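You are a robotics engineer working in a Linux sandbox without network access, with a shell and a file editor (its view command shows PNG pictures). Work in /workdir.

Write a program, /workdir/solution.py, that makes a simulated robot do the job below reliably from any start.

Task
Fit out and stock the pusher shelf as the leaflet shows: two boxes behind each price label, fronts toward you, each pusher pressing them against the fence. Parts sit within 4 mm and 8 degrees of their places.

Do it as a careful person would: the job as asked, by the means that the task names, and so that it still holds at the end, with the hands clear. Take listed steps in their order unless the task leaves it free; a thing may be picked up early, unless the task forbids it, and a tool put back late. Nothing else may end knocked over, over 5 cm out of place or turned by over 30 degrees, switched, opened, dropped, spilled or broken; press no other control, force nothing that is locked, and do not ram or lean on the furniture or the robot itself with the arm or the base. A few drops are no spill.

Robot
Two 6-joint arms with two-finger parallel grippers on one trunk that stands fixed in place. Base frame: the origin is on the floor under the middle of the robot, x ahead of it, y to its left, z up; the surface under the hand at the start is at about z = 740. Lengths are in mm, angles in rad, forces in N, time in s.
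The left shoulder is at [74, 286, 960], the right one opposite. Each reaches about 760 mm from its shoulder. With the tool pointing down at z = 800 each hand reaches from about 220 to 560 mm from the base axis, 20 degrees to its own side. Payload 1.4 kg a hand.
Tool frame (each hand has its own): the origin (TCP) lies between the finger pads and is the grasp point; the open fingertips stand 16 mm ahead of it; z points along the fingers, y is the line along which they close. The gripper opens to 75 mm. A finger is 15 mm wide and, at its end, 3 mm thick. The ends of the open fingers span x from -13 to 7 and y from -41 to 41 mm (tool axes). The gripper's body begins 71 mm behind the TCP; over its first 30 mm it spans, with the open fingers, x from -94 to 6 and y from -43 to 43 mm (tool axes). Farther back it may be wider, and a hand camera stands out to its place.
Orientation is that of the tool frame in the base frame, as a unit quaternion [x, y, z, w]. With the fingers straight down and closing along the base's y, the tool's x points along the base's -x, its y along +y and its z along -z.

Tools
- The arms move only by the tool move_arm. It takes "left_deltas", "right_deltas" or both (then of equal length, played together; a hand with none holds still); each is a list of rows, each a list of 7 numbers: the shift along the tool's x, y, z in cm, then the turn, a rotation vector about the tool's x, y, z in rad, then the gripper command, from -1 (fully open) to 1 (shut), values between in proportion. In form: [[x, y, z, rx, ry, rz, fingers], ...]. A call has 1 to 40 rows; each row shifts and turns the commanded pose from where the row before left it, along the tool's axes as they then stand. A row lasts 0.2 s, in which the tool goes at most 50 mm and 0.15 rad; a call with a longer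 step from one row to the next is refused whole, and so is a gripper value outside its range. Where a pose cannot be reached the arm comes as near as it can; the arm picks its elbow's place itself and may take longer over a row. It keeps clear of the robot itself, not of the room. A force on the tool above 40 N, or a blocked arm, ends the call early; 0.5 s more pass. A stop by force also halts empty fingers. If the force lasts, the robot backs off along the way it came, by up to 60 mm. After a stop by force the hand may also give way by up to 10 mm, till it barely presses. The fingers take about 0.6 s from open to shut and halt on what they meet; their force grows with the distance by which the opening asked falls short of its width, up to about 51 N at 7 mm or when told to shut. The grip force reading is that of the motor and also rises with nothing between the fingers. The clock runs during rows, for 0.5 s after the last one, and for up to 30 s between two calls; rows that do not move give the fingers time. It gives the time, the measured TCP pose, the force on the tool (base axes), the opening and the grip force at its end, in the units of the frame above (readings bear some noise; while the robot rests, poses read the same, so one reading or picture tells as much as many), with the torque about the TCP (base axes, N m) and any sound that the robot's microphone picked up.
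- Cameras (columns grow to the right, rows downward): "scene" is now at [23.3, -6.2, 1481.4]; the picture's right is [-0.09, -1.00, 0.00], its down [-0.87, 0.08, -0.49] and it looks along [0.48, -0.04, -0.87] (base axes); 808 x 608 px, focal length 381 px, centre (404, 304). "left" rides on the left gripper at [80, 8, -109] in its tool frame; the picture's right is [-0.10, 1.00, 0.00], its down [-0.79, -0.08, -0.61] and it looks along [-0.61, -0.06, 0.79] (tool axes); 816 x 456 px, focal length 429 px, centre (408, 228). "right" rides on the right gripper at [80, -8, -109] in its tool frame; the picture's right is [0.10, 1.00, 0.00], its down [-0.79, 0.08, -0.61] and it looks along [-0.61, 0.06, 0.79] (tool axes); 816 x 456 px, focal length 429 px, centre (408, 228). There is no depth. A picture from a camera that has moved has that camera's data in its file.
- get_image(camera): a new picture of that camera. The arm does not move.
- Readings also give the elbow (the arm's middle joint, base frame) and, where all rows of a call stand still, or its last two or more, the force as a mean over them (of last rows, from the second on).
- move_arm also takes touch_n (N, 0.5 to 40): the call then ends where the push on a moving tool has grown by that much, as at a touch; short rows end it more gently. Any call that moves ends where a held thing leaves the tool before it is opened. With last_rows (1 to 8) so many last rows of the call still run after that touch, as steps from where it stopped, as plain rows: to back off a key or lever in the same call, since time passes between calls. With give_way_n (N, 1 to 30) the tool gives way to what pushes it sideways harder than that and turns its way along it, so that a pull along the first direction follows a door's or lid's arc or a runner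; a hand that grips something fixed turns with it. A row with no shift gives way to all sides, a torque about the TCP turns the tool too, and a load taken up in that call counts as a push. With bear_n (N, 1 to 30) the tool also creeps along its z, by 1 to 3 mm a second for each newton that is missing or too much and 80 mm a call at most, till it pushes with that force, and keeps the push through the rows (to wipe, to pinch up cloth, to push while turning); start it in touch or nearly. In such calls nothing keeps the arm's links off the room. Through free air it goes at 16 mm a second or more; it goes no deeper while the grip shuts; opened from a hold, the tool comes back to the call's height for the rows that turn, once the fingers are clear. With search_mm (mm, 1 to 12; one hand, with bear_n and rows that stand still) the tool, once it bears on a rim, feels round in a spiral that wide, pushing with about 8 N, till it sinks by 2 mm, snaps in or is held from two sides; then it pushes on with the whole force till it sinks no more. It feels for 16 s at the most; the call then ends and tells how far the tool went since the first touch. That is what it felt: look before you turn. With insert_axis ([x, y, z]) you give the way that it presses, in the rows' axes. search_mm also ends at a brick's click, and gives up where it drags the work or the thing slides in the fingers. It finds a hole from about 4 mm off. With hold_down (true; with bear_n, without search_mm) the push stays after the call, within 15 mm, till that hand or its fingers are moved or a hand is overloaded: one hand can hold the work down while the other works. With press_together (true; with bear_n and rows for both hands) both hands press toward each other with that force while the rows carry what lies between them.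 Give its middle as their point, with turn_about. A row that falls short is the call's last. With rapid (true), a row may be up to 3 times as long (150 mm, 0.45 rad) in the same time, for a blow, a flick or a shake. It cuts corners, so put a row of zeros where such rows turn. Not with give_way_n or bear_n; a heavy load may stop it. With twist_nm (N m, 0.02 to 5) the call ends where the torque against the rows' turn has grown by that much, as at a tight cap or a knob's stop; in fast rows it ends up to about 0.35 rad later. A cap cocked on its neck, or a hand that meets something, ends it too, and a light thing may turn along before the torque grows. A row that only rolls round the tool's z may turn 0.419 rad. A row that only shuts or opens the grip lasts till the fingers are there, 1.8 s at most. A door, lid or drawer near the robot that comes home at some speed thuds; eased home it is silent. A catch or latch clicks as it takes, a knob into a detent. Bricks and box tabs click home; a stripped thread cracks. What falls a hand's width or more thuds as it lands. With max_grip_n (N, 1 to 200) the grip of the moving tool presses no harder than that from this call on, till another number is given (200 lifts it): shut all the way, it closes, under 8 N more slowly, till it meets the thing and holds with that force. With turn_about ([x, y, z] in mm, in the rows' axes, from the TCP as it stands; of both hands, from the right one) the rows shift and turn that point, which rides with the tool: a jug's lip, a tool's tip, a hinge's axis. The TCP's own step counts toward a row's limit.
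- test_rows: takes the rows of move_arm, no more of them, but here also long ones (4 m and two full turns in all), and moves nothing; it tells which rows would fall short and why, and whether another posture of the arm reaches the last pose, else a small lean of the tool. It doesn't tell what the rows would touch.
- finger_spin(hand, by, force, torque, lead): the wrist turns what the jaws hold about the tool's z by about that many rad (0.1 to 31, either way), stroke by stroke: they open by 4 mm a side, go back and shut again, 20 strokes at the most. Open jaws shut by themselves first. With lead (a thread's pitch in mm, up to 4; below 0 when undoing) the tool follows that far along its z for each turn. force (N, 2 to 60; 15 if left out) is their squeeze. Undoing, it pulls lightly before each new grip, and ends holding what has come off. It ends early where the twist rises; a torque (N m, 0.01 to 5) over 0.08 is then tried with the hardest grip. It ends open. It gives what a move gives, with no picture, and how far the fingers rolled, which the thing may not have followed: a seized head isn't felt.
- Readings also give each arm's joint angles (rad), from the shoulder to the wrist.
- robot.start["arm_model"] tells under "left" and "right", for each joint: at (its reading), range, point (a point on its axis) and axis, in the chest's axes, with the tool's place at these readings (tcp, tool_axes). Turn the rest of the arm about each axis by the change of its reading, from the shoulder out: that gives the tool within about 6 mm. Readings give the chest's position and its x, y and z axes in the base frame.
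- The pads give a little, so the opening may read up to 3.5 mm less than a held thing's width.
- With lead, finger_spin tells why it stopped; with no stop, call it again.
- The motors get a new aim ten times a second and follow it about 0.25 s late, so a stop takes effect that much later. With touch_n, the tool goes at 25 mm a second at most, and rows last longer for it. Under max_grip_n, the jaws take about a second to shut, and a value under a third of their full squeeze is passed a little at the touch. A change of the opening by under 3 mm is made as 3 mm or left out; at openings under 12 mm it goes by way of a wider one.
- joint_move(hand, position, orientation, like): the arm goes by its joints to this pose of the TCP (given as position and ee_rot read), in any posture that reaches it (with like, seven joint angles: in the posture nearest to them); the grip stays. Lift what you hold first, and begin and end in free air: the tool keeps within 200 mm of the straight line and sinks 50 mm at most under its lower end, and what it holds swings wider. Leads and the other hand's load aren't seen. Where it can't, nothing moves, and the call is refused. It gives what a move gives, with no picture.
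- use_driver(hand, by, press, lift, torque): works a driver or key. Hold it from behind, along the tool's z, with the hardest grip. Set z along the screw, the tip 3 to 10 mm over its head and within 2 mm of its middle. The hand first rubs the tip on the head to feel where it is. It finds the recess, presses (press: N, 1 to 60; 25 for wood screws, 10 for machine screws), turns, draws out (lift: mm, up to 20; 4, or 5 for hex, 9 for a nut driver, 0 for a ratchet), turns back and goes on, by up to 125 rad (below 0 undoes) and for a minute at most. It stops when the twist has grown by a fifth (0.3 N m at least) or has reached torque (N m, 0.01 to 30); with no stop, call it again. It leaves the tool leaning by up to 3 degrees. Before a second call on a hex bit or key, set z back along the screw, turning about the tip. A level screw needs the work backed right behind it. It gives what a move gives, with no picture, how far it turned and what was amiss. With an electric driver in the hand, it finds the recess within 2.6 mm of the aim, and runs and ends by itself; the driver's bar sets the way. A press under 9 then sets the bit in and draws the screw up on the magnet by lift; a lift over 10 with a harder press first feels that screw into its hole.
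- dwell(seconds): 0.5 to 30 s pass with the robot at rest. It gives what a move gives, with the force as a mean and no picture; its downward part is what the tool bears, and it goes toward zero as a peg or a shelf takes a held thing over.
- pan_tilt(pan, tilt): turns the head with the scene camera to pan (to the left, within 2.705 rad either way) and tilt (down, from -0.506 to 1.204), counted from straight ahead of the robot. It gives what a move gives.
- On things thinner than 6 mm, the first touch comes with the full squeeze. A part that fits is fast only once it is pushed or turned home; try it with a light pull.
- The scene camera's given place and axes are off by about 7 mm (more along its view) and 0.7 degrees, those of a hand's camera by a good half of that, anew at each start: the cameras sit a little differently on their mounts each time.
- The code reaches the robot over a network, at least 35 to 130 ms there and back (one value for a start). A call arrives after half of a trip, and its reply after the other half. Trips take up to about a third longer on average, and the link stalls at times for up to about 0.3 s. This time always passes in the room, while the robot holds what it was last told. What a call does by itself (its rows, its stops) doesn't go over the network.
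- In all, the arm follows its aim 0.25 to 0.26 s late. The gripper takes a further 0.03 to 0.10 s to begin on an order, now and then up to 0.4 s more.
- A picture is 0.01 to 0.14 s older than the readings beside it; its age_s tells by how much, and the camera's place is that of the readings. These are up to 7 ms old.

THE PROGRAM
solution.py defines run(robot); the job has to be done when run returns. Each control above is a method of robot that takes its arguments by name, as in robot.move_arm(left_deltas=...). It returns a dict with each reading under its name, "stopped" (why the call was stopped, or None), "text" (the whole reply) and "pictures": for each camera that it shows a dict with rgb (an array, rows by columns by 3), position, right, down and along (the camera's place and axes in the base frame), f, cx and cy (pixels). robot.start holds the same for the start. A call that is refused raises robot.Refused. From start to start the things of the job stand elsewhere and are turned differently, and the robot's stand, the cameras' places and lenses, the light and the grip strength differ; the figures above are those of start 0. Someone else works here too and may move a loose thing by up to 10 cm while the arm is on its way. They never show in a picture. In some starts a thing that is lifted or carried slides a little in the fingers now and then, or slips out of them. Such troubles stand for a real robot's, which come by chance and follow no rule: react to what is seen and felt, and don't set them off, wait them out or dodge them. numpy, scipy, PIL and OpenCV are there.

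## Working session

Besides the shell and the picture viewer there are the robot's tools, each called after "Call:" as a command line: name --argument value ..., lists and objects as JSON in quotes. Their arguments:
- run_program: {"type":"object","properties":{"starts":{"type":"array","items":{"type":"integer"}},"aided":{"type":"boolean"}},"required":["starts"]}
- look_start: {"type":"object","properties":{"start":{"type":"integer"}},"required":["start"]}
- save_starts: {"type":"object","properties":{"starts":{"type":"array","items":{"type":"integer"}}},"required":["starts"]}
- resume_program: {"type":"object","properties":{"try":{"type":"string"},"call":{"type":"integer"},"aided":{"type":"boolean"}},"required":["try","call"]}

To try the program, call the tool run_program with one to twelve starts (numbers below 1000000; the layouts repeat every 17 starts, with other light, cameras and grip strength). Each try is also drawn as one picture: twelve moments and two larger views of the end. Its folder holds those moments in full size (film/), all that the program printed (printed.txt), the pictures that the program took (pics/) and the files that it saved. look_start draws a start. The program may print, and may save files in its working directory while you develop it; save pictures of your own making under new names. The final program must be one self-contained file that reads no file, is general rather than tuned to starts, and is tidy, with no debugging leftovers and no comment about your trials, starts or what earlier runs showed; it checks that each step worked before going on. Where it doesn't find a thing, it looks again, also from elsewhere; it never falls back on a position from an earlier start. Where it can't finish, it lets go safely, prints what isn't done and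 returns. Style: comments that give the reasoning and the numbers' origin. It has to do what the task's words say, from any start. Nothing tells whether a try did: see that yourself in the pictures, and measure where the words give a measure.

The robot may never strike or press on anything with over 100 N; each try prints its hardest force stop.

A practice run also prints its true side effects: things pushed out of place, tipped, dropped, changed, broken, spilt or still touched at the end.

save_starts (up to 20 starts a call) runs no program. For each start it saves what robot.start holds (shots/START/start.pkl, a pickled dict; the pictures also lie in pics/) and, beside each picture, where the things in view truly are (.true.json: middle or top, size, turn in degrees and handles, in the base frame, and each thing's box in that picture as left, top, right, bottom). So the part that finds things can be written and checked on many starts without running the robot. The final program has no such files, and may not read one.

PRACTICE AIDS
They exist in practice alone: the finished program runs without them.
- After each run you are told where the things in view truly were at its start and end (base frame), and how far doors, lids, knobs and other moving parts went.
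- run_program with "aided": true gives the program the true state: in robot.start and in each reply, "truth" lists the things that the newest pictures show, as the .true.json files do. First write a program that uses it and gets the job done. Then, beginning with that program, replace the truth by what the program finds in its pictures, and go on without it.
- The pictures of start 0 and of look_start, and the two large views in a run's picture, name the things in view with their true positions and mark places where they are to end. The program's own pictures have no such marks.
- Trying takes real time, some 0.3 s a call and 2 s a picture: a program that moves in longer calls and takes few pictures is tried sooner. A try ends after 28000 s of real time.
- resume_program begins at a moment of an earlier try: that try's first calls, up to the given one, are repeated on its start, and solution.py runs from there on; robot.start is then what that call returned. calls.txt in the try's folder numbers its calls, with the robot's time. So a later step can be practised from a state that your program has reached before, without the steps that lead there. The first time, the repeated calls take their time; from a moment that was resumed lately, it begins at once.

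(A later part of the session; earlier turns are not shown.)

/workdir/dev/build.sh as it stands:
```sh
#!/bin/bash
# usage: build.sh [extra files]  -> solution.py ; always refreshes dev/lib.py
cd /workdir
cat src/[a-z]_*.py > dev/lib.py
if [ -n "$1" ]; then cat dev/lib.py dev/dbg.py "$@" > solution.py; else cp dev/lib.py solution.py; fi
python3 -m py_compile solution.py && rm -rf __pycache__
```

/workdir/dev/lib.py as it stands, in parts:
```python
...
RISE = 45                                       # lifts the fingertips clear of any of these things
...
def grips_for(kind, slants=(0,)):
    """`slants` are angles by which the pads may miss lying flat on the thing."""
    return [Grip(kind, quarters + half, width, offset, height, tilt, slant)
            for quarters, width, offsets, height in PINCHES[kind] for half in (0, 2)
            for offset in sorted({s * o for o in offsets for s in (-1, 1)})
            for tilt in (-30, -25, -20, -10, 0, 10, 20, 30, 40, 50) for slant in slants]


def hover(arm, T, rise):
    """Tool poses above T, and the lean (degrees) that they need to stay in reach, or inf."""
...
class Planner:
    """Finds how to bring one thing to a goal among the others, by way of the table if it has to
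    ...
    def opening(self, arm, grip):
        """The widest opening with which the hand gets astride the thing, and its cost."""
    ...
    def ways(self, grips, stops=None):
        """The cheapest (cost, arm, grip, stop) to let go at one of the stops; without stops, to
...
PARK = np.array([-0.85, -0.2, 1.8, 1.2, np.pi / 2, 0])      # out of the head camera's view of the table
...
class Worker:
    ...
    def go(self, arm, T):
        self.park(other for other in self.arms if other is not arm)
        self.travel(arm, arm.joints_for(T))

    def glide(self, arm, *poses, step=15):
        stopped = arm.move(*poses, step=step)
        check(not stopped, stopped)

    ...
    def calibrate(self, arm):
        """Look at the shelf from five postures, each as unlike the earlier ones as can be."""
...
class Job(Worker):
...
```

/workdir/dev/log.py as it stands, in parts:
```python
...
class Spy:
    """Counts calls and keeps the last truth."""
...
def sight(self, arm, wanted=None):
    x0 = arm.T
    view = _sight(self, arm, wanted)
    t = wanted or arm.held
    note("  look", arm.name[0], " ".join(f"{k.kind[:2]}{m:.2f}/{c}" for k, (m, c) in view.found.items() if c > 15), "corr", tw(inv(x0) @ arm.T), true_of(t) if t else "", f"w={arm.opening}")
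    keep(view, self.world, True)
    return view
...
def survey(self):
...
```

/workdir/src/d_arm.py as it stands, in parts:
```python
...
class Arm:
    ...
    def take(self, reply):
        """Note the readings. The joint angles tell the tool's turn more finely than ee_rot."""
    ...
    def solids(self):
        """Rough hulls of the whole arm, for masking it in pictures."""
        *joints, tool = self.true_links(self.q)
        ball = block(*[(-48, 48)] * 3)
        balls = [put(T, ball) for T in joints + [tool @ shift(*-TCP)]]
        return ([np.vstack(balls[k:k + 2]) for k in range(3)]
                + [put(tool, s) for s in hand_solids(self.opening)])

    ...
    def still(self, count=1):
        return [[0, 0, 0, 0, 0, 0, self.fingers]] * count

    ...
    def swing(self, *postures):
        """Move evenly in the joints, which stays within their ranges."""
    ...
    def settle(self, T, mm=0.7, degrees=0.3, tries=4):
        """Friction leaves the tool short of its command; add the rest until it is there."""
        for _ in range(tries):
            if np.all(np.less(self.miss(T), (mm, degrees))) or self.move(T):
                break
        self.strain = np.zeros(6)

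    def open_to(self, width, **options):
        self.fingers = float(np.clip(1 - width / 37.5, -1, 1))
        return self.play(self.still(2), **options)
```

```bash
cd /workdir; grep -v "  look\|found\|survey" runs/017_start17/log.txt | cut -c1-170 | head -150
```

```text
[4 7] shelf [457.9 -38.6 740.    0.    0.    0.2] [456. -50. 740.   0.   0.   0.]
[29 88] STEP divider 1
[29 88] leg right divider [ 429.7 -496.6  740.    -0.    -0.  -169.7] [ 25.  -0.  49. 180.  40.  -0.] 0 goal [ 531.5  124.6  750.    -0.    -0.  -179.8]
[44 115]    bias [ 1.9   0.16 -1.34  0.08 -0.2   0.11] opening 2.2
[47 122]    slide [ 0.63 -0.82] 0.44
[51 126] peck -5 0 [-10.03  -5.07  11.83  -8.92  -5.97  30.84]
[56 131] peck -5 1.3 [-7.31  1.47  6.38 -6.51  1.38 22.56]
[61 136] peck -5 -1.3 [-8.72 -3.55 11.63 -7.75 -3.16 29.38]
[66 141] peck -5 2.6 [-7.3   0.49  9.44 -6.41  0.93 26.49]
[71 146] peck -5 -2.6 [-8.22 -6.01 10.93 -7.29 -5.76 28.36]
[76 151] peck -5 3.9 [-7.94  1.6   7.18 -7.    1.61 24.65]
[81 155] peck -5 -3.9 [-7.02 -6.23 11.35 -6.12 -6.27 28.47]
[86 163]    slide [0.47 1.56] 2.71
[88 165]    slide [ 0.68 -0.61] 0.44
[97 176] STEP divider 1
[97 176] leg right divider [ 431.7 -498.6  740.    -0.    -0.  -169.9] [ 25.  -0.  49. 180.  40.  -0.] 0 goal [ 531.5  124.6  750.    -0.    -0.  -179.8]
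[112 200]    bias [ 1.63  0.19 -1.66  0.17  0.32  0.06] opening 2.2
[115 207]    slide [ 1.81 -1.51] -0.31
[119 212] peck -5 0 [-5.43 -1.04  8.29 -4.52 -1.71 25.49]
[123 215] peck -5 1.3 [-7.55 -0.94 10.51 -6.6  -0.59 28.13]
[128 220] peck -5 -1.3 [-5.5  -1.19  1.78 -4.73 -1.24 17.62]
[129 221] slid [-0.23 -1.83 -0.89  0.72 -0.99 16.62]
[130 223] down [-0.8  -0.82  0.45 -0.79 -0.23  2.28]
[134 228] placed (np.float64(0.6651317862635368), np.int64(230)) [ 0.33 -0.38 -0.48  0.05  0.01 -0.17]
[136 234] STEP divider 2
[136 234] leg right divider [ 463.2 -279.5  740.     0.     0.    -5.2] [  0.   0.  49. 180.  20. 180.] 0 goal [531.8  -1.4 750.    0.    0.    0.2]
[149 253]    bias [-1.79  0.17  2.26  0.13  0.26  0.11] opening 2.2
[152 259]    slide [ 0.57 -0.67] 0.12
[156 263] peck -5 0 [-6.04  1.    8.12 -5.12  1.68 25.33]
[160 266] peck -5 1.3 [-7.48  4.29 10.29 -6.53  3.76 27.89]
[165 271] peck -5 -1.3 [-5.57 -1.14  5.8  -4.74 -1.06 22.28]
[170 275] peck -5 2.6 [-4.16  3.47 10.13 -3.45  3.15 25.31]
[175 280] peck -5 -2.6 [-9.26 -0.27 10.72 -8.27 -0.3  28.67]
[180 285] peck -5 3.9 [-4.14  2.27 11.97 -3.47  2.38 26.77]
[185 290] peck -5 -3.9 [-6.59 -1.92 11.89 -5.74 -1.61 28.5 ]
[190 296]    slide [ 4.42 16.91] 1.21
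[192 298]    slide [ 3.69 -0.12] -0.47
[194 299]    slide [ 2.37 -0.72] 0.08
[205 312] STEP divider 2
[205 312] leg right divider [ 462.2 -278.6  740.     0.    -0.    -5.1] [  0.   0.  49. 180.  20. 180.] 0 goal [531.8  -1.4 750.    0.    0.    0.2]
[219 333]    bias [-1.82  0.15  1.68  0.06 -0.2   0.1 ] opening 2.2
[222 338]    slide [ 4.91 15.71] -1.58
[224 340]    slide [ 2.27 -0.97] -0.26
[228 344] peck -5 0 [-4.86  0.31  4.5  -4.1   0.35 20.23]
[229 346] slid [-0.97  0.26  0.45  0.05 -0.01 18.62]
[230 348] down [-0.47  0.18 -0.66 -0.46  0.53  1.19]
[234 352] placed (np.float64(0.6761328633453376), np.int64(205)) [ 0.62  0.28  0.26 -0.02 -0.06  0.12]
[236 357] STEP divider 3
[236 357] leg right divider [ 432.1 -401.4  740.     0.     0.     3. ] [  0.   0.  49. 180.  10. 180.] 0 goal [ 532.1 -127.4  750.     0.     0.     0.2]
[246 373]    bias [-0.38  0.15  0.92  0.05  0.35  0.1 ] opening 2.2
[249 378]    slide [-1.79 -0.49] -1.4
[253 383] peck -5 0 [-7.1   1.18  8.01 -6.15  1.13 25.57]
[258 387] peck -5 1.3 [-6.14  2.98 10.45 -5.31  2.84 26.91]
[263 392] peck -5 -1.3 [-7.57 -1.11  5.97 -6.66 -0.34 23.2 ]
[268 396] peck -5 2.6 [-8.38  2.78  9.51 -7.43  3.41 27.02]
[273 400] peck -5 -2.6 [-7.61 -1.12  6.23 -6.62 -2.02 24.15]
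[278 405] peck -5 3.9 [-6.    3.26  9.68 -5.15  3.69 26.29]
[283 410] peck -5 -3.9 [-8.   -3.36  9.69 -7.04 -3.13 27.31]
[288 416]    slide [-2.    0.63] -0.18
[297 427] STEP divider 3
[297 427] leg right divider [ 438.5 -401.2  740.     0.     0.     3. ] [  0.   0.  49. 180.  10. 180.] 0 goal [ 532.1 -127.4  750.     0.     0.     0.2]
[308 444]    bias [-0.8   0.13  0.8   0.01  0.89  0.01] opening 2.2
[311 450]    slide [-1.11 -0.15] -1.99
[313 451]    slide [ 0.39 -0.45] -0.35
[317 456] peck -5 0 [-6.33  0.75  3.69 -5.46  0.73 20.52]
[318 457] slid [-1.37  1.03 -2.34 -0.23  1.15 16.88]
[319 459] down [-0.63  0.47  2.17 -0.63 -0.13  2.28]
[323 462] placed (np.float64(0.6603916897321216), np.int64(185)) [-0.4   0.18  0.    0.04  0.05  0.02]
[325 467] STEP divider 4
[325 467] leg right divider [ 362.2 -342.3  740.    -0.    -0.  -169.8] [  0.   0.  49. 180.  10.  -0.] 0 goal [ 532.3 -201.4  750.    -0.    -0.  -179.8]
[338 484]    bias [-2.36  0.17  1.1   0.11 -0.34  0.13] opening 2.2
[341 489]    slide [-1.09 -0.1 ] 0.47
[345 493] peck -5 0 [-6.88 -1.02  5.65 -5.88 -1.41 23.67]
[350 498] peck -5 1.3 [-7.15  1.17  7.23 -6.25  1.08 24.3 ]
[355 502] peck -5 -1.3 [-6.87 -0.88  5.56 -6.   -1.24 22.37]
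[360 507] peck -5 2.6 [-7.45  0.42  5.92 -6.39  0.68 24.41]
[365 511] peck -5 -2.6 [-4.33 -2.88 10.73 -3.59 -3.04 26.22]
[370 516] peck -5 3.9 [-8.82  2.39 10.7  -7.83  2.38 28.61]
[375 520] peck -5 -3.9 [-5.67 -3.76 10.25 -4.86 -3.15 26.46]
[380 524]    slide [-0.42 -0.58] -0.76
[391 538] STEP divider 4
[391 538] leg right divider [ 363.6 -341.3  740.    -0.    -0.  -170. ] [  0.   0.  49. 180.  10.  -0.] 0 goal [ 532.3 -201.4  750.    -0.    -0.  -179.8]
[404 557]    bias [-2.02  0.17  1.34  0.11 -0.13  0.12] opening 2.2
[407 561]    slide [-0.57 -0.64] 0.11
[411 565] peck -5 0 [-7.13 -2.34 10.74 -6.23 -1.26 27.82]
[416 570] peck -5 1.3 [-7.51  1.54  5.49 -6.68  1.5  21.94]
[417 572] slid [-2.13  1.38 -0.65 -0.9   1.4  19.28]
[418 574] down [ 2.03  1.79 -0.1   2.03  2.03 -1.04]
[422 577] placed (np.float64(0.6731708007153354), np.int64(253)) [ 0.27 -0.14 -0.12  0.06 -0.03  0.05]
[424 581] STEP fence
[424 581] leg left fence [382.8 -61.6 740.    0.    0.  -89.1] [-60.   0.  44. 180.  10. 180.] 0 goal [438.7 -38.6 750.   -0.    0.  -89.8]
[439 602]    bias [ 0.02 -0.18  0.   -0.07  0.42 -0.16] opening 3.4
[442 605]    slide [-0.13 -0.77] 0.58
[446 610] peck -5 0 [-5.35 -0.27  4.75 -4.85  1.06 23.12]
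[447 611] slid [-0.08  0.27 -0.53  0.48 -0.17 18.86]
[448 613] down [ 0.2   0.63 -0.79  0.23 -0.47  4.14]
[449 614] pushed [ 0.46  0.69 -1.58  0.48  0.11  2.05]
[453 618] placed (np.float64(0.7034882805774253), np.int64(374)) [ 0.    0.1  -0.44  0.22  0.02 -0.1 ]
[455 624] STEP price strip
[455 624] leg right strip [ 315.5 -132.2  740.     0.     0.   -95.3] [-15.   0.  30. 180.  10.  -0.] 0 goal [416.7 -38.7 750.   -0.    0.  -89.8]
[467 643]    bias [-0.02  0.25 -0.13  0.04  0.39  0.19] opening 10.1
[470 646]    slide [0.01 0.03] 0.3
[474 651] peck -5 0 [-4.37  2.92 15.33 -4.88  2.27 33.58]
[479 656] peck -5 1.3 [-4.94  2.76 15.16 -5.25  2.9  29.42]
[484 660] peck -5 -1.3 [-4.78 -0.91 11.77 -5.26  0.42 29.45]
[489 665] peck -5 2.6 [-6.56  2.23 14.4  -6.85  3.98 28.12]
[494 669] peck -5 -2.6 [-3.56 -0.76 10.12 -4.06 -0.79 28.24]
[495 670] slid [ 1.27 -2.1   5.6   0.94 -1.56 20.32]
[496 672] down [ 1.23 -1.15 -1.21  1.22 -2.32  0.17]
[500 676] placed (np.float64(0.7446466720509953), np.int64(186)) [ 0.06 -0.16  0.06  0.18 -0.03  0.08]
[502 682] STEP lock the rose pusher
[507 696] shove left [-22.96  -0.67  -8.73] [-8.9  2.9  1.5]
[508 697] shove left [-7.47 -0.12 -8.63] [-9.5  2.4 -1. ]
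[509 698] shove left [ 0.61 -0.56 -5.4 ] [ 1.7 -3.3 -0.2]
[513 706] STEP lock the tea pusher
[519 721] shove right [-23.24   0.82  -4.8 ] [-10.3  -3.1   1. ]
[520 722] shove right [-8.25  0.45 -4.48] [-10.4  -2.9   0.1]
[521 723] shove right [ 0.58  0.18 -3.88] [-8.2 -1.8  0.8]
[525 731] STEP lock the plaster pusher
[532 747] shove right [-23.83  -1.49  -3.08] [-8.7 -1.9  0.3]
[533 748] shove right [-6.02 -1.67 -3.06] [-15.6  -3.    0.9]
[534 748] shove right [ 0.71 -1.09 -1.77] [1.4 2.7 2.3]
[538 756] STEP front plaster box
[538 756] leg left plaster [431.  374.  740.    0.    0.  -83.1] [  0.   0.  74. 180.   0.  -0.] 0 relay [ 323.9   -0.8  740.     0.     0.  -157.5]
[551 774]    SAID None ['heard: crack']
[556 779] STEP front plaster box
[556 779] leg left plaster [426.7 373.  740.    0.   -0.  -85.4] [  0.   0.  74. 180.   0.  -0.] 0 relay [ 323.8   -0.8  740.     0.     0.  -157.5]
[573 802]   OFF plaster None true-est [-0.5  1.9  0. ] dyaw 4.3 tilt 0 (est 0)
[573 802] STEP front plaster box
[573 802] leg left plaster [421.9 371.7 740.    0.   -0.  -86.2] [  0.   0.  74. 180.   0.  -0.] 0 relay [ 323.8   -0.8  740.     0.     0.  -157.5]
[582 818]   OFF plaster None true-est [-0.8 -1.5  0. ] dyaw -178.7 tilt 0 (est 0)
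[582 818] STEP front plaster box
[582 818] leg left plaster [422.2 373.  740.    0.    0.   96.8] [  0.   0.  74. 180.   0. 180.] 0 relay [301.8  -0.8 740.    0.    0.  -90. ]
[589 830]   OFF plaster None true-est [-1.   1.1  0. ] dyaw 4.2 tilt 0 (est 0)
[589 830] STEP front plaster box
[589 830] leg left plaster [422.8 371.3 740.    0.   -0.  -86.1] [  0.   0.  74. 180.   0.  -0.] 0 relay [ 323.8   -0.8  740.     0.     0.  -157.5]
[598 845]   OFF plaster None true-est [-0.7 -1.   0. ] dyaw -176.4 tilt 0 (est 0)
[598 845] STEP front plaster box
[598 845] leg left plaster [422.8 372.9 740.   -0.    0.   94.5] [  0.   0.  74. 180.   0. 180.] 0 relay [301.8  -0.8 740.    0.    0.  -90. ]
[605 858]   OFF plaster None true-est [-0.5  4.3  0. ] dyaw -5.8 tilt 0 (est 0)
```

```bash
cd /workdir; cat > dev/slides.sh <<'EOF'
#!/bin/bash
# slides.sh runprefix: measured slide against truth
for d in /workdir/runs/$1*; do echo == $d; awk '/\] leg /{k=$5} /   slide/{s=$0; getline; n=index($0,"true-est"); print k, s, "|", substr($0,n)}' $d/log.txt; done
EOF
chmod +x dev/slides.sh; dev/slides.sh 017 | sed 's/true-est//; s/  */ /g' | cut -c1-110
```

```text
== /workdir/runs/017_start17
divider [47 122] slide [ 0.63 -0.82] 0.44 | [ 1.2 -1.5 0.5] dyaw 0.5 tilt 1 (est 1) w=2.2
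divider [86 163] slide [0.47 1.56] 2.71 | [ 2.4 -2.2 2.1] dyaw -0.0 tilt 1 (est 2) w=2.2
divider [88 165] slide [ 0.68 -0.61] 0.44 | [ 3. -1.2 2.1] dyaw -0.4 tilt 2 (est 0) w=2.2
divider [115 207] slide [ 1.81 -1.51] -0.31 | [ 2. -1.3 0. ] dyaw -0.3 tilt 1 (est 1) w=2.2
divider [152 259] slide [ 0.57 -0.67] 0.12 | [ 2.4 -0.9 0.8] dyaw -0.5 tilt 0 (est 0) w=2.2
divider [190 296] slide [ 4.42 16.91] 1.21 | [-6. 1.2 -1.1] dyaw 0.1 tilt 0 (est 1) w=2.2
divider [192 298] slide [ 3.69 -0.12] -0.47 | [-2.3 1. -0.2] dyaw 0.2 tilt 0 (est 0) w=2.2
divider [194 299] slide [ 2.37 -0.72] 0.08 | [-3.3 1.3 0.2] dyaw 0.2 tilt 0 (est 0) w=2.2
divider [222 338] slide [ 4.91 15.71] -1.58 | [ 0.1 0. -1.3] dyaw -0.1 tilt 2 (est 2) w=2.2
divider [224 340] slide [ 2.27 -0.97] -0.26 | [-0.9 -0.1 -2.2] dyaw 0.2 tilt 5 (est 5) w=2.2
divider [249 378] slide [-1.79 -0.49] -1.4 | [ 1.2 0.7 -0.1] dyaw -0.2 tilt 1 (est 1) w=2.2
divider [288 416] slide [-2. 0.63] -0.18 | [0.4 0.6 0. ] dyaw 0.1 tilt 0 (est 1) w=2.2
divider [311 450] slide [-1.11 -0.15] -1.99 | [-0.7 1. 0.2] dyaw 0.6 tilt 0 (est 3) w=2.2
divider [313 451] slide [ 0.39 -0.45] -0.35 | [-0.7 0.6 0.1] dyaw 0.3 tilt 2 (est 0) w=2.2
divider [341 489] slide [-1.09 -0.1 ] 0.47 | [-2. -0.5 -0. ] dyaw -0.4 tilt 1 (est 1) w=2.2
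divider [380 524] slide [-0.42 -0.58] -0.76 | [-1.1 -0.2 -0.2] dyaw 0.4 tilt 0 (est 0) w=2.2
divider [407 561] slide [-0.57 -0.64] 0.11 | [-1.2 0.6 0.6] dyaw -0.1 tilt 0 (est 0) w=2.2
fence [442 605] slide [-0.13 -0.77] 0.58 | [0.5 0.7 1.5] dyaw -0.2 tilt 1 (est 1) w=3.4
strip [470 646] slide [0.01 0.03] 0.3 | [-0.3 2.7 1.6] dyaw -0.0 tilt 1 (est 1) w=10.1
== /workdir/runs/017_start18
divider [47 129] slide [-0.13 0.64] 1.2 | [ 2.1 -0.1 0.2] dyaw 0.7 tilt 1 (est 1) w=2.1
divider [86 168] slide [0.87 4.34] 5.1 | [-2.1 -0.9 3.6] dyaw -0.4 tilt 3 (est 4) w=2.1
divider [88 170] slide [0.66 2.08] -1.44 | [0.2 0.1 3.2] dyaw 0.2 tilt 1 (est 1) w=2.1
divider [117 220] slide [0.05 1.18] 2.15 | [ 1.2 -0.8 1.8] dyaw -0.1 tilt 1 (est 2) w=2.1
divider [119 221] slide [-0.08 0.4 ] 0.08 | [0.2 0.1 2.1] dyaw 0.7 tilt 2 (est 1) w=2.1
divider [143 260] slide [-0.74 1.14] -2.19 | [ 1.8 -0.1 1.9] dyaw -0.2 tilt 0 (est 2) w=2.1
divider [145 262] slide [-0.15 -0.26] -0.3 | [1.7 0.6 2. ] dyaw -0.0 tilt 2 (est 0) w=2.1
divider [171 304] slide [ 0.46 -0.98] -0.34 | [ 0.6 -1. 0.4] dyaw 0.2 tilt 1 (est 1) w=2.1
divider [205 350] slide [-0.02 1.13] 0.49 | [-0.7 0.6 0.8] dyaw -0.2 tilt 7 (est 7) w=2.1
divider [244 388] slide [0.81 1.86] -0.57 | [-1.5 -1.8 0.3] dyaw -0.8 tilt 1 (est 1) w=2.1
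divider [268 425] slide [ 0.3 -0.19] 0.15 | [ 1.3 -0.3 1.8] dyaw 0.5 tilt 1 (est 1) w=2.1
divider [307 463] slide [0.74 0.79] 0.94 | [0.8 0.6 0.3] dyaw 0.2 tilt 0 (est 0) w=2.1
divider [335 504] slide [0.84 0.21] 1.19 | [ 1.8 -1.1 1.5] dyaw -0.1 tilt 1 (est 1) w=2.1
divider [370 553] slide [2.8 3.14] -1.27 | [ 1. 0.8 -0.6] dyaw 0.0 tilt 1 (est 2) w=2.1
divider [372 555] slide [0.25 0.53] 0.47 | [ 1.1 0.4 -1. ] dyaw 0.2 tilt 1 (est 1) w=2.1
fence [405 600] slide [0.23 2.62] -4.28 | [-1.1 -1.3 4.9] dyaw -0.1 tilt 11 (est 7) w=3.8
fence [409 605] slide [-0.12 -0.73] -4.25 | [-1.3 -1.2 1. ] dyaw 0.3 tilt 4 (est 4) w=3.4
fence [411 607] slide [0.23 0.15] -0.73 | [-2.4 -0.3 0.5] dyaw 0.2 tilt 0 (est 0) w=3.4
fence [438 648] slide [ 0.04 -0.08] 1.04 | [ 1.9 -1.4 0.4] dyaw -0.2 tilt 1 (est 1) w=3.3
strip [472 700] slide [0.24 1.35] 1.43 | [ 1.4 -2.3 -0.3] dyaw -0.7 tilt 1 (est 1) w=10.3
== /workdir/runs/017_start19
divider [46 114] slide [ 0.16 -0.11] -0.34 | [-0.7 -1.8 1.4] dyaw -0.3 tilt 0 (est 0) w=2.2
divider [76 156] slide [0.52 0.03] 0.53 | [0.2 0.2 0.9] dyaw -0.1 tilt 1 (est 1) w=2.2
divider [115 193] slide [0.2 0.71] 0.32 | [ 0.4 -1.4 0.4] dyaw 0.1 tilt 0 (est 0) w=2.2
divider [141 231] slide [0.25 0.07] 0.3 | [0.8 1. 1.2] dyaw -0.3 tilt 1 (est 1) w=2.2
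divider [191 289] slide [-0.21 -1.35] -1.85 | [ 1.4 0.1 -1.9] dyaw -0.2 tilt 0 (est 2) w=2.2
divider [193 290] slide [0.17 1.31] 1.08 | [ 1.3 0.2 -1.6] dyaw -0.1 tilt 2 (est 0) w=2.2
divider [223 328] slide [ 0.2 -0.1] -4.37 | [-0.3 0.1 -1.4] dyaw 0.1 tilt 4 (est 4) w=2.2
divider [225 330] slide [-0.13 -0.96] -1.43 | [-0.6 -0.4 -2.1] dyaw -0.2 tilt 5 (est 6) w=2.2
fence [254 370] slide [0.4 0.58] 2.89 | [-1.2 -0.9 0.8] dyaw 0.2 tilt 3 (est 3) w=3.5
fence [256 371] slide [0.07 0.22] 0.4 | [-0.4 -1.7 0.1] dyaw 0.2 tilt 1 (est 1) w=3.5
strip [288 415] slide [0.02 0.14] 0.01 | [-1. -1. -0.1] dyaw 0.1 tilt 0 (est 0) w=10.3
== /workdir/runs/017_start21
divider [45 118] slide [0. 2.14] -1.09 | [-1. -0.4 0.3] dyaw -0.0 tilt 0 (est 0) w=2.0
divider [69 161] slide [ 0.15 -0.21] 0.15 | [1.7 1.8 2.2] dyaw 0.1 tilt 1 (est 0) w=2.0
divider [103 210] slide [ 0.25 -0.81] 0.23 | [ 0. 0.3 -0.5] dyaw 0.5 tilt 0 (est 0) w=2.0
divider [132 252] slide [-0.37 -0.45] -1.57 | [ 0.1 -0.1 -1. ] dyaw -0.4 tilt 0 (est 2) w=2.0
divider [134 253] slide [-0.04 -0.04] 0.04 | [0.9 0.1 0.1] dyaw -0.0 tilt 1 (est 1) w=2.0
divider [173 292] slide [0.26 0.59] 0.79 | [-0.1 -2.8 -0.6] dyaw -0.6 tilt 2 (est 0) w=2.0
divider [199 328] slide [-0.98 0.66] -0.87 | [ 0.2 -0.6 1.7] dyaw -0.4 tilt 0 (est 0) w=2.0
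divider [238 367] slide [0.16 0.77] 0.62 | [-0.5 -0.3 0.3] dyaw -0.3 tilt 0 (est 1) w=2.0
divider [261 401] slide [4.04 4. ] -2.86 | [-0.4 -0.2 0.7] dyaw -0.2 tilt 2 (est 3) w=2.0
divider [263 403] slide [0.06 0.3 ] 0.25 | [0.6 0.2 0.5] dyaw 0.0 tilt 0 (est 0) w=2.0
divider [298 447] slide [-1.29 0.2 ] -1.76 | [-0.8 0.8 -0.1] dyaw -0.3 tilt 0 (est 2) w=2.0
divider [300 449] slide [0.35 0.41] 1.18 | [-0.3 -0.2 -0.3] dyaw 0.2 tilt 2 (est 0) w=2.0
fence [326 486] slide [-0.13 -0.79] 1.15 | [2. 1.5 0. ] dyaw -0.1 tilt 1 (est 1) w=3.5
strip [379 558] slide [-0. 0.01] -0.06 | [-1. 0.2 0.1] dyaw 0.1 tilt 1 (est 0) w=10.1
== /workdir/runs/017_start25
divider [46 121] slide [ 0.39 -0.51] 0.12 | [ 1. 1.3 -0.4] dyaw -0.2 tilt 1 (est 1) w=2.1
divider [75 166] slide [-0.18 -0.82] -0.09 | [-0.2 -1.4 0.7] dyaw 0.0 tilt 1 (est 1) w=2.1
divider [102 204] slide [-0. 2.23] -0.79 | [ 0.7 -0.4 -0.3] dyaw -0.1 tilt 1 (est 1) w=2.1
divider [132 240] slide [ 0.02 -1.01] -1.08 | [-1.2 0.1 -0.2] dyaw 0.1 tilt 1 (est 0) w=2.1
fence [163 282] slide [-0.18 -1.01] 0.34 | [-0.2 0.6 0.7] dyaw 0.2 tilt 0 (est 0) w=3.5
fence [184 303] slide [-0.28 -1.52] 0.64 | [-0.1 0.8 0.6] dyaw 0.1 tilt 0 (est 0) w=3.5
fence [213 342] slide [-0.05 3.1 ] 0.01 | [0.3 0.2 4.3] dyaw -0.1 tilt 1 (est 1) w=3.5
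fence [215 344] slide [-0.02 -0.03] 0.33 | [ 0.8 -0.1 4.2] dyaw -0.2 tilt 0 (est 0) w=3.5
== /workdir/runs/017_start30
divider [45 111] slide [ 0.43 -0.49] 0.3 | [1.2 0.4 1.3] dyaw -0.4 tilt 1 (est 1) w=2.1
divider [84 163] slide [-0.08 -0.22] -0.3 | [0.9 0.2 0.3] dyaw -0.3 tilt 1 (est 1) w=2.1
divider [113 203] slide [ 0.13 -0.65] 0.12 | [-0.7 0.8 0.7] dyaw -0.2 tilt 0 (est 0) w=2.1
divider [148 243] slide [1.23 6.03] -2.54 | [ 0. 0.2 -1.8] dyaw 0.2 tilt 1 (est 3) w=2.1
divider [150 244] slide [-0.85 1.17] 0.3 | [ 0. -1.2 -0.9] dyaw 0.4 tilt 2 (est 0) w=2.1
fence [187 292] slide [ 0.03 -2.65] 1.88 | [2.2 1. 0.4] dyaw -0.3 tilt 1 (est 2) w=3.4
fence [191 296] slide [0.06 3.11] -0.18 | [0.6 0.6 3.2] dyaw -0.2 tilt 2 (est 0) w=3.4
fence [193 297] slide [0.01 0.81] 0.68 | [0.5 1. 2.2] dyaw 0.6 tilt 2 (est 0) w=3.4
fence [219 334] slide [-0.01 -1.52] -0.27 | [0.2 1. 0. ] dyaw 0.1 tilt 1 (est 1) w=3.4
fence [240 355] slide [-0. 0.03] 0.19 | [ 0.3 0.5 -0.1] dyaw 0.5 tilt 1 (est 0) w=3.4
fence [267 393] slide [-0.04 -2.58] 2.32 | [ 0.9 0.4 -3.6] dyaw -0.4 tilt 3 (est 2) w=3.4
fence [271 397] slide [0.08 1.59] 0.6 | [-0.2 1.5 -5.3] dyaw 0.5 tilt 1 (est 0) w=3.4
fence [299 436] slide [ 0.02 -2.12] -0.72 | [0.4 0.9 0.2] dyaw -0.0 tilt 1 (est 1) w=3.4
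fence [337 471] slide [-0.02 2.07] -2.12 | [-1.2 1.1 -0.7] dyaw -0.3 tilt 0 (est 3) w=3.4
fence [339 472] slide [ 0.23 -5.94] 1.0 | [-0.8 2.2 -5.9] dyaw 0.6 tilt 2 (est 1) w=3.4
fence [341 474] slide [-0.07 2.01] 0.49 | [-0.5 1.8 -6.1] dyaw 0.6 tilt 2 (est 0) w=3.4
fence [366 512] slide [ 0.02 -0.04] -1.65 | [-1.6 2.1 -5.7] dyaw 0.5 tilt 2 (est 2) w=3.4
fence [368 514] slide [-0.02 0.02] -0.39 | [-1.6 2.6 -5.6] dyaw 0.3 tilt 4 (est 0) w=3.4
fence [398 555] slide [-0.01 -3.08] 0.83 | [ 0.5 1.7 -1.9] dyaw 0.0 tilt 1 (est 0) w=3.4
fence [400 556] slide [0.02 2.43] -0.28 | [ 0.5 0.7 -2.3] dyaw -0.2 tilt 1 (est 0) w=3.4
```

```bash
cd /workdir; for s in 25 30; do echo == $s; sed -n '/STEP fence/,$p' runs/017_start$s/log.txt | grep -v "found\|survey" | cut -c1-200 | head -70; done; grep -h "SAID" runs/017*/log.txt | cut -c1-200
```

```text
== 25
[149 260] STEP fence
[149 260] leg right fence [316.9 -75.5 740.    0.   -0.  -94.8] [-40.   0.  44. 180.  10.  -0.] 0 goal [392.5 -54.7 750.    0.   -0.  -89.6]
[152 270]   look r sh0.49/607 pu0.46/140 pu0.64/43 di0.75/127 di0.72/197 st0.55/160 ro0.53/35 te0.62/37 te0.63/80 fe0.69/327 corr [-0.06  0.47 -0.49  0.04  0.03  0.04] true-est [-0.3  0.   0. ] dyaw 0
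[154 272]   look r sh0.43/596 pu0.41/129 pu0.54/90 di0.71/134 di0.63/156 st0.51/169 te0.57/16 te0.62/70 fe0.64/416 corr [ 0.08 -0.08 -0.03  0.02  0.02  0.02] true-est [0. 0. 0.] dyaw 0.2 tilt 0 (est 0
[160 278]    bias [0.08 0.24 0.46 0.19 0.02 0.06] opening 3.5
[163 282]    slide [-0.18 -1.01] 0.34
[163 282]   look r sh0.52/530 pu0.42/115 pu0.58/33 di0.68/163 di0.62/286 st0.56/240 ro0.47/85 te0.49/98 corr [-0.6   0.35  0.03 -0.04 -0.06 -0.11] true-est [-0.2  0.6  0.7] dyaw 0.2 tilt 0 (est 0) w=3
[167 286] peck -5 0 [-1.49  1.21 10.67 -1.24  2.74 23.62]
[172 291] peck -5 1.3 [ 0.73  1.12 10.18  0.88  2.44 20.02]
[177 295] peck -5 -1.3 [-6.12 -1.14  3.   -5.58 -0.79 22.23]
[178 297] slid [ 0.9   0.1  -1.08  1.36 -0.39 16.5 ]
[179 299] down [-0.01 -1.07 -0.32  0.09 -1.57  7.8 ]
[180 300] pushed [-0.24 -0.99 -0.87 -0.14 -1.19  7.49]
[184 303]    slide [-0.28 -1.52] 0.64
[184 303]   look r sh0.40/833 pu0.44/180 pu0.54/81 di0.71/186 di0.63/153 st0.54/227 ro0.29/42 ro0.52/43 te0.62/76 corr [-0.2   0.52  0.05 -0.01 -0.01  0.01] true-est [-0.1  0.8  0.6] dyaw 0.1 tilt 0 (
[195 318] STEP fence
[195 318] leg left fence [318.9 -75.  740.    0.   -0.  -94.9] [-70.   0.  44. 180.   0. 180.] 0 goal [392.5 -54.7 750.    0.   -0.  -89.6]
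[198 328]   look l sh0.42/554 pu0.43/27 pu0.47/170 di0.58/178 di0.70/146 di0.72/53 st0.44/122 fe0.62/288 corr [-0.59  0.16 -0.09 -0.03 -0.15  0.1 ] true-est [0.6 0.2 0. ] dyaw 0.2 tilt 0 (est 0) w=29.
[200 330]   look l sh0.37/513 pu0.49/64 pu0.43/182 di0.46/167 di0.72/95 di0.72/27 st0.40/103 fe0.66/306 corr [-0.5  -0.11 -0.16  0.11 -0.08  0.12] true-est [0.6 0.2 0. ] dyaw 0.4 tilt 0 (est 0) w=29.7
[210 339]    bias [-0.   -0.34  0.86 -0.08 -1.71 -0.12] opening 3.5
[213 342]    slide [-0.05  3.1 ] 0.01
[213 342]   look l sh0.50/469 pu0.40/237 di0.49/221 di0.70/120 st0.37/270 corr [-0.16 -0.09 -0.14 -0.09  0.03 -0.03] true-est [0.3 0.2 4.3] dyaw -0.1 tilt 1 (est 1) w=3.5
[215 344]    slide [-0.02 -0.03] 0.33
[215 344]   look l sh0.50/474 pu0.39/229 di0.47/225 di0.70/121 st0.38/262 corr [ 0.    0.24 -0.03 -0.07  0.05  0.  ] true-est [ 0.8 -0.1  4.2] dyaw -0.2 tilt 0 (est 0) w=3.5
[219 348] peck -5 0 [-5.62 -0.54  6.53 -5.21 -0.96 23.15]
[224 352] peck -5 1.3 [-5.84  3.09  8.51 -5.37  2.17 26.54]
[229 357] peck -5 -1.3 [-7.82 -1.03  5.31 -7.25 -1.68 25.03]
[230 358] slid [-1.89 -0.04 -2.8  -1.13 -1.8  19.77]
[231 360] down [ 1.46 -0.71 -2.69  1.46 -1.17 -1.74]
[235 363]   look l sh0.49/622 pu0.44/208 di0.47/216 di0.70/99 st0.43/210 fe0.66/252 corr [ 0.19  0.05  0.24 -0.01  0.03 -0.04] true-est [ 0.  -0.1  0.4] dyaw 0.0 tilt 0 (est 0) w=13.3
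[235 363] placed (np.float64(0.6619134842080594), np.int64(252)) [ 0.    0.31 -0.41  0.11 -0.01 -0.01]
== 30
[171 268] STEP fence
[171 268] leg left fence [268.7 -52.6 740.   -0.   -0.  -86.7] [-70.   0.  44. 180.   0. 180.] 0 goal [340.3 -54.4 750.    0.    0.  -89.2]
[174 279]   look l sh0.49/525 pu0.48/80 pu0.51/117 di0.62/180 di0.73/126 di0.72/42 st0.56/91 fe0.62/288 corr [-0.88 -1.06 -0.11  0.07 -0.15  0.09] true-est [-0.3  0.   0. ] dyaw -0.5 tilt 0 (est 0) w=
[176 281]   look l sh0.42/489 pu0.42/149 pu0.47/115 di0.54/147 di0.74/105 st0.55/81 fe0.59/274 corr [ 0.06 -0.35 -0.06  0.05  0.09  0.06] true-est [-0.3 -0.1  0. ] dyaw -0.5 tilt 0 (est 0) w=29.5
[184 289]    bias [-0.   -0.26 -0.39 -0.03 -0.72 -0.16] opening 3.4
[187 292]    slide [ 0.03 -2.65] 1.88
[187 292]   look l sh0.58/488 pu0.43/235 di0.56/222 di0.76/124 st0.47/204 corr [-0.32 -0.14  0.01 -0.04  0.04  0.05] true-est [2.2 1.  0.4] dyaw -0.3 tilt 1 (est 2) w=3.4
[191 296]    slide [0.06 3.11] -0.18
[191 296]   look l sh0.43/636 pu0.44/155 pu0.52/175 di0.54/150 di0.74/170 st0.57/113 corr [ 0.13 -0.18 -0.05  0.02  0.08 -0.  ] true-est [0.6 0.6 3.2] dyaw -0.2 tilt 2 (est 0) w=3.4
[193 297]    slide [0.01 0.81] 0.68
[193 297]   look l sh0.43/630 pu0.41/169 pu0.51/175 di0.62/145 di0.74/159 st0.57/111 corr [ 0.24  0.13 -0.02 -0.01  0.07 -0.02] true-est [0.5 1.  2.2] dyaw 0.6 tilt 2 (est 0) w=3.4
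[204 313] STEP fence
[204 313] leg left fence [272.  -55.  740.   -0.    0.  -86.3] [-70.   0.  44. 180.   0. 180.] 0 goal [340.3 -54.4 750.    0.    0.  -89.2]
[207 322]   look l sh0.49/540 pu0.50/78 pu0.49/108 di0.63/188 di0.74/123 di0.77/37 st0.54/91 fe0.68/304 corr [ 0.13  0.32  0.14  0.03 -0.05 -0.11] true-est [0.6 0.8 0. ] dyaw 0.2 tilt 0 (est 0) w=29.4
[209 324]   look l sh0.45/485 pu0.43/152 pu0.45/95 di0.58/155 di0.75/111 st0.55/88 fe0.60/295 corr [ 0.12  0.05 -0.13  0.03  0.03 -0.02] true-est [0.6 0.7 0. ] dyaw 0.1 tilt 0 (est 0) w=29.4
[216 331]    bias [ 0.   -0.42  0.2  -0.42 -0.14 -0.3 ] opening 3.4
[219 334]    slide [-0.01 -1.52] -0.27
[219 334]   look l sh0.57/475 pu0.45/231 di0.54/227 di0.75/124 st0.44/202 corr [-0.11 -0.12  0.14 -0.06 -0.    0.04] true-est [0.2 1.  0. ] dyaw 0.1 tilt 1 (est 1) w=3.4
[223 339] peck -5 0 [-5.03 -1.03  7.4  -4.59  2.9  24.26]
[228 343] peck -5 1.3 [-6.11  2.09 10.95 -5.63  2.17 29.11]
[233 348] peck -5 -1.3 [-5.49 -0.87  3.79 -5.1  -0.33 19.95]
[234 349] slid [-1.99  0.15 -0.49 -1.34 -0.62 20.41]
[235 351] down [-1.85 -0.97  0.94 -1.72 -2.2  10.09]
[236 352] pushed [-3.62 -1.36 -0.67 -3.48 -1.91  9.13]
[240 355]    slide [-0.    0.03] 0.19
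[240 355]   look l sh0.43/629 pu0.44/128 pu0.50/179 di0.58/155 di0.75/165 st0.56/116 corr [-0.08 -0.15 -0.03  0.05  0.03  0.04] true-est [ 0.3  0.5 -0.1] dyaw 0.5 tilt 1 (est 0) w=3.4
[250 370] STEP fence
[250 370] leg left fence [274.1 -54.6 740.   -0.    0.  -86.1] [-70.   0.  44. 180.   0. 180.] 0 goal [340.3 -54.4 750.    0.    0.  -89.2]
[253 380]   look l sh0.50/543 pu0.52/78 pu0.50/111 di0.64/186 di0.77/122 di0.77/38 st0.55/90 fe0.65/289 corr [-0.19  0.   -0.15 -0.04 -0.08  0.02] true-est [-0.2  0.8  0. ] dyaw -0.1 tilt 0 (est 0) w=
[255 382]   look l sh0.46/489 pu0.44/146 pu0.46/89 di0.58/160 di0.74/113 st0.55/93 fe0.60/300 corr [ 0.12 -0.07 -0.08  0.04  0.02 -0.03] true-est [-0.1  0.7  0. ] dyaw -0.2 tilt 0 (est 0) w=29.4
[264 390]    bias [ 0.   -0.42  0.6  -0.2  -0.22 -0.26] opening 3.4
[267 393]    slide [-0.04 -2.58] 2.32
[267 393]   look l sh0.57/484 pu0.44/230 di0.53/225 di0.75/119 st0.44/204 corr [-0.13  0.15  0.21 -0.07 -0.    0.03] true-est [ 0.9  0.4 -3.6] dyaw -0.4 tilt 3 (est 2) w=3.4
[271 397]    slide [0.08 1.59] 0.6
[271 397]   look l sh0.44/620 pu0.45/146 pu0.51/177 di0.58/154 di0.77/150 st0.56/121 corr [ 0.33  0.02 -0.09 -0.01  0.08 -0.03] true-est [-0.2  1.5 -5.3] dyaw 0.5 tilt 1 (est 0) w=3.4
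[282 413] STEP fence
[282 413] leg left fence [277.9 -60.6 740.   -0.    0.  -85.9] [-70.   0.  44. 180.   0. 180.] 0 goal [340.3 -54.4 750.    0.    0.  -89.2]
[285 422]   look l sh0.50/560 pu0.52/74 pu0.51/113 di0.63/194 di0.74/123 di0.76/37 st0.53/97 fe0.67/295 corr [-0.21  0.11  0.07  0.01 -0.08  0.03] true-est [-0.3  0.1  0. ] dyaw -0.3 tilt 0 (est 0) w=
[287 424]   look l sh0.47/489 pu0.49/109 pu0.45/94 di0.57/166 di0.76/114 st0.52/102 fe0.62/293 corr [-0.03 -0.19  0.05  0.02  0.01  0.  ] true-est [-0.3  0.   0. ] dyaw -0.4 tilt 0 (est 0) w=29.4
[296 432]    bias [ 0.   -0.42  0.86 -0.18  0.03 -0.24] opening 3.4
[299 436]    slide [ 0.02 -2.12] -0.72
[299 436]   look l sh0.54/479 pu0.45/230 di0.53/229 di0.74/123 st0.45/199 corr [-0.32  0.01  0.18 -0.06 -0.04  0.02] true-est [0.4 0.9 0.2] dyaw -0.0 tilt 1 (est 1) w=3.4
[303 440] peck -5 0 [-6.45  1.58 10.5  -5.9   1.18 29.78]
[308 445] peck -5 1.3 [-6.15  2.22 10.69 -5.68  1.89 28.53]
[313 450] peck -5 -1.3 [-5.98 -0.7   6.56 -5.53 -0.98 24.09]
[317 453] peck -5 2.6 [-5.17  2.96 10.55 -4.73  2.69 27.84]
[322 458] peck -5 -2.6 [-6.65 -1.08  6.2  -6.24 -0.68 22.83]
[327 462] peck -5 3.9 [-6.24  3.11 10.81 -5.74  2.82 29.27]
[332 467] peck -5 -3.9 [-4.47 -3.74 10.27 -4.14 -3.96 25.25]
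[337 471]    slide [-0.02  2.07] -2.12
[337 471]   look l sh0.43/608 pu0.46/105 pu0.49/182 di0.58/168 di0.77/147 st0.51/132 corr [ 0.2  -0.41 -0.06  0.05  0.04  0.  ] true-est [-1.2  1.1 -0.7] dyaw -0.3 tilt 0 (est 3) w=3.4
[339 472]    slide [ 0.23 -5.94] 1.0
[339 472]   look l sh0.43/600 pu0.45/120 pu0.44/182 di0.54/175 di0.75/143 st0.49/125 corr [ 0.18  0.65 -0.25 -0.03  0.01 -0.07] true-est [-0.8  2.2 -5.9] dyaw 0.6 tilt 2 (est 1) w=3.4
[341 474]    slide [-0.07  2.01] 0.49
[341 474]   look l sh0.42/591 pu0.44/126 pu0.46/184 di0.55/167 di0.74/112 st0.51/127 corr [ 0.26  0.1  -0.01  0.01  0.06 -0.  ] true-est [-0.5  1.8 -6.1] dyaw 0.6 tilt 2 (est 0) w=3.4
[352 490] STEP fence
[352 490] leg left fence [279.7 -64.9 740.   -0.   -0.  -85.6] [-70.   0.  44. 180.   0. 180.] 0 goal [340.3 -54.4 750.    0.    0.  -89.2]
[355 501]   look l sh0.48/567 pu0.52/66 pu0.49/117 di0.60/195 di0.74/124 di0.72/36 st0.51/106 fe0.66/286 corr [-0.01 -0.41  0.17  0.05 -0.03  0.04] true-est [-0.5  0.4  0. ] dyaw 0.4 tilt 0 (est 0) w=
[357 503]   look l sh0.46/492 pu0.44/103 pu0.44/106 di0.55/170 di0.74/115 st0.49/106 fe0.62/309 corr [-0.34 -0.09 -0.06  0.04 -0.07  0.04] true-est [-0.5  0.3  0. ] dyaw 0.4 tilt 0 (est 0) w=29.4
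[361 508]    bias [ 0.01 -0.45  0.83 -0.3   0.7  -0.35] opening 3.4
[366 512]    slide [ 0.02 -0.04] -1.65
[366 512]   look l sh0.42/602 pu0.46/108 pu0.48/184 di0.55/169 di0.75/148 st0.50/135 corr [ 0.4   0.28 -0.1  -0.06  0.04 -0.03] true-est [-1.6  2.1 -5.7] dyaw 0.5 tilt 2 (est 2) w=3.4
[368 514]    slide [-0.02  0.02] -0.39
[368 514]   look l sh0.43/590 pu0.47/112 pu0.46/184 di0.54/171 di0.73/107 st0.49/133 corr [ 0.21  0.41 -0.16 -0.07  0.01 -0.09] true-est [-1.6  2.6 -5.6] dyaw 0.3 tilt 4 (est 0) w=3.4
[379 530] STEP fence
[379 530] leg left fence [280.3 -68.8 740.   -0.   -0.  -84. ] [-70.   0.  44. 180.   0. 180.] 0 goal [340.3 -54.4 750.    0.    0.  -89.2]
[382 540]   look l sh0.47/589 pu0.53/62 pu0.46/118 di0.61/197 di0.74/123 di0.73/35 st0.52/111 fe0.65/287 corr [-0.32 -0.2   0.12  0.06 -0.07  0.07] true-est [-0.2  0.9  0. ] dyaw -0.2 tilt 0 (est 0) w
[384 542]   look l sh0.47/514 pu0.46/102 pu0.46/106 di0.52/172 di0.73/118 st0.52/112 fe0.61/275 corr [-0.01 -0.15  0.1   0.07 -0.09  0.05] true-est [-0.2  0.9  0. ] dyaw -0.2 tilt 0 (est 0) w=29.4
[393 550]    bias [-0.01 -0.4   0.8  -0.2   0.06 -0.25] opening 3.4
[398 555]    slide [-0.01 -3.08] 0.83
[551 774]    SAID None ['heard: crack']
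[536 811]    SAID None ['heard: crack']
[552 834]    SAID None ['heard: crack']
[347 524]    SAID None ['heard: crack']
[393 598]    SAID None ['heard: crack']
[447 674]    SAID None ['heard: crack']
[530 801]    SAID None ['heard: crack']
```

```bash
cd /workdir; cat > dev/e5.py <<'EOF'

def run(robot):
    global SPY
    SPY = Spy(robot); job = Job(SPY)
    for arm in job.arms: arm.swing(PARK)
    SPY.pan_tilt(pan=0, tilt=1.0); job.survey()
    arm = job.arms[0]; job.calibrate(arm); w = job.world
    for kind in ("plaster", "rose"):
        thing = min((t for t in w.parts if t.kind == kind), key=lambda t: t.T[0, 3])
        pl = Planner([arm], thing, w.solids(without=thing), w.ground)
        grip = pl.ways(grips_for(kind))[0][2]
        arm.open_to(pl.opening(arm, grip)[0])
        job.go(arm, hover(arm, thing.T @ grip.take, 60)[0]); job.sight(arm, thing)
        T = thing.T @ grip.take
        arm.settle(hover(arm, T, RISE)[0], 2, 1, 2); job.glide(arm, T); arm.settle(T)
        for F in (6, 9, 12, 15, 18, 21, 24, 28, 32, 38, 45):
            arm.fingers = 1
            r = SPY.move_arm(left_deltas=arm.still(1), max_grip_n=F); arm.take(r)
            r2 = SPY.move_arm(left_deltas=arm.still(3))
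            print(kind, F, r["left_gripper_width"], r["left_grip_force"], r2["left_gripper_width"], r2["left_grip_force"], "crack" in r["text"] + r2["text"], r["clock"])
            arm.open_to(grip.width + 20)
            if "crack" in r["text"] + r2["text"]: break
        job.glide(arm, hover(arm, arm.T, RISE)[0])
EOF
dev/build.sh dev/log.py dev/e5.py
```

```text
(no output)
```

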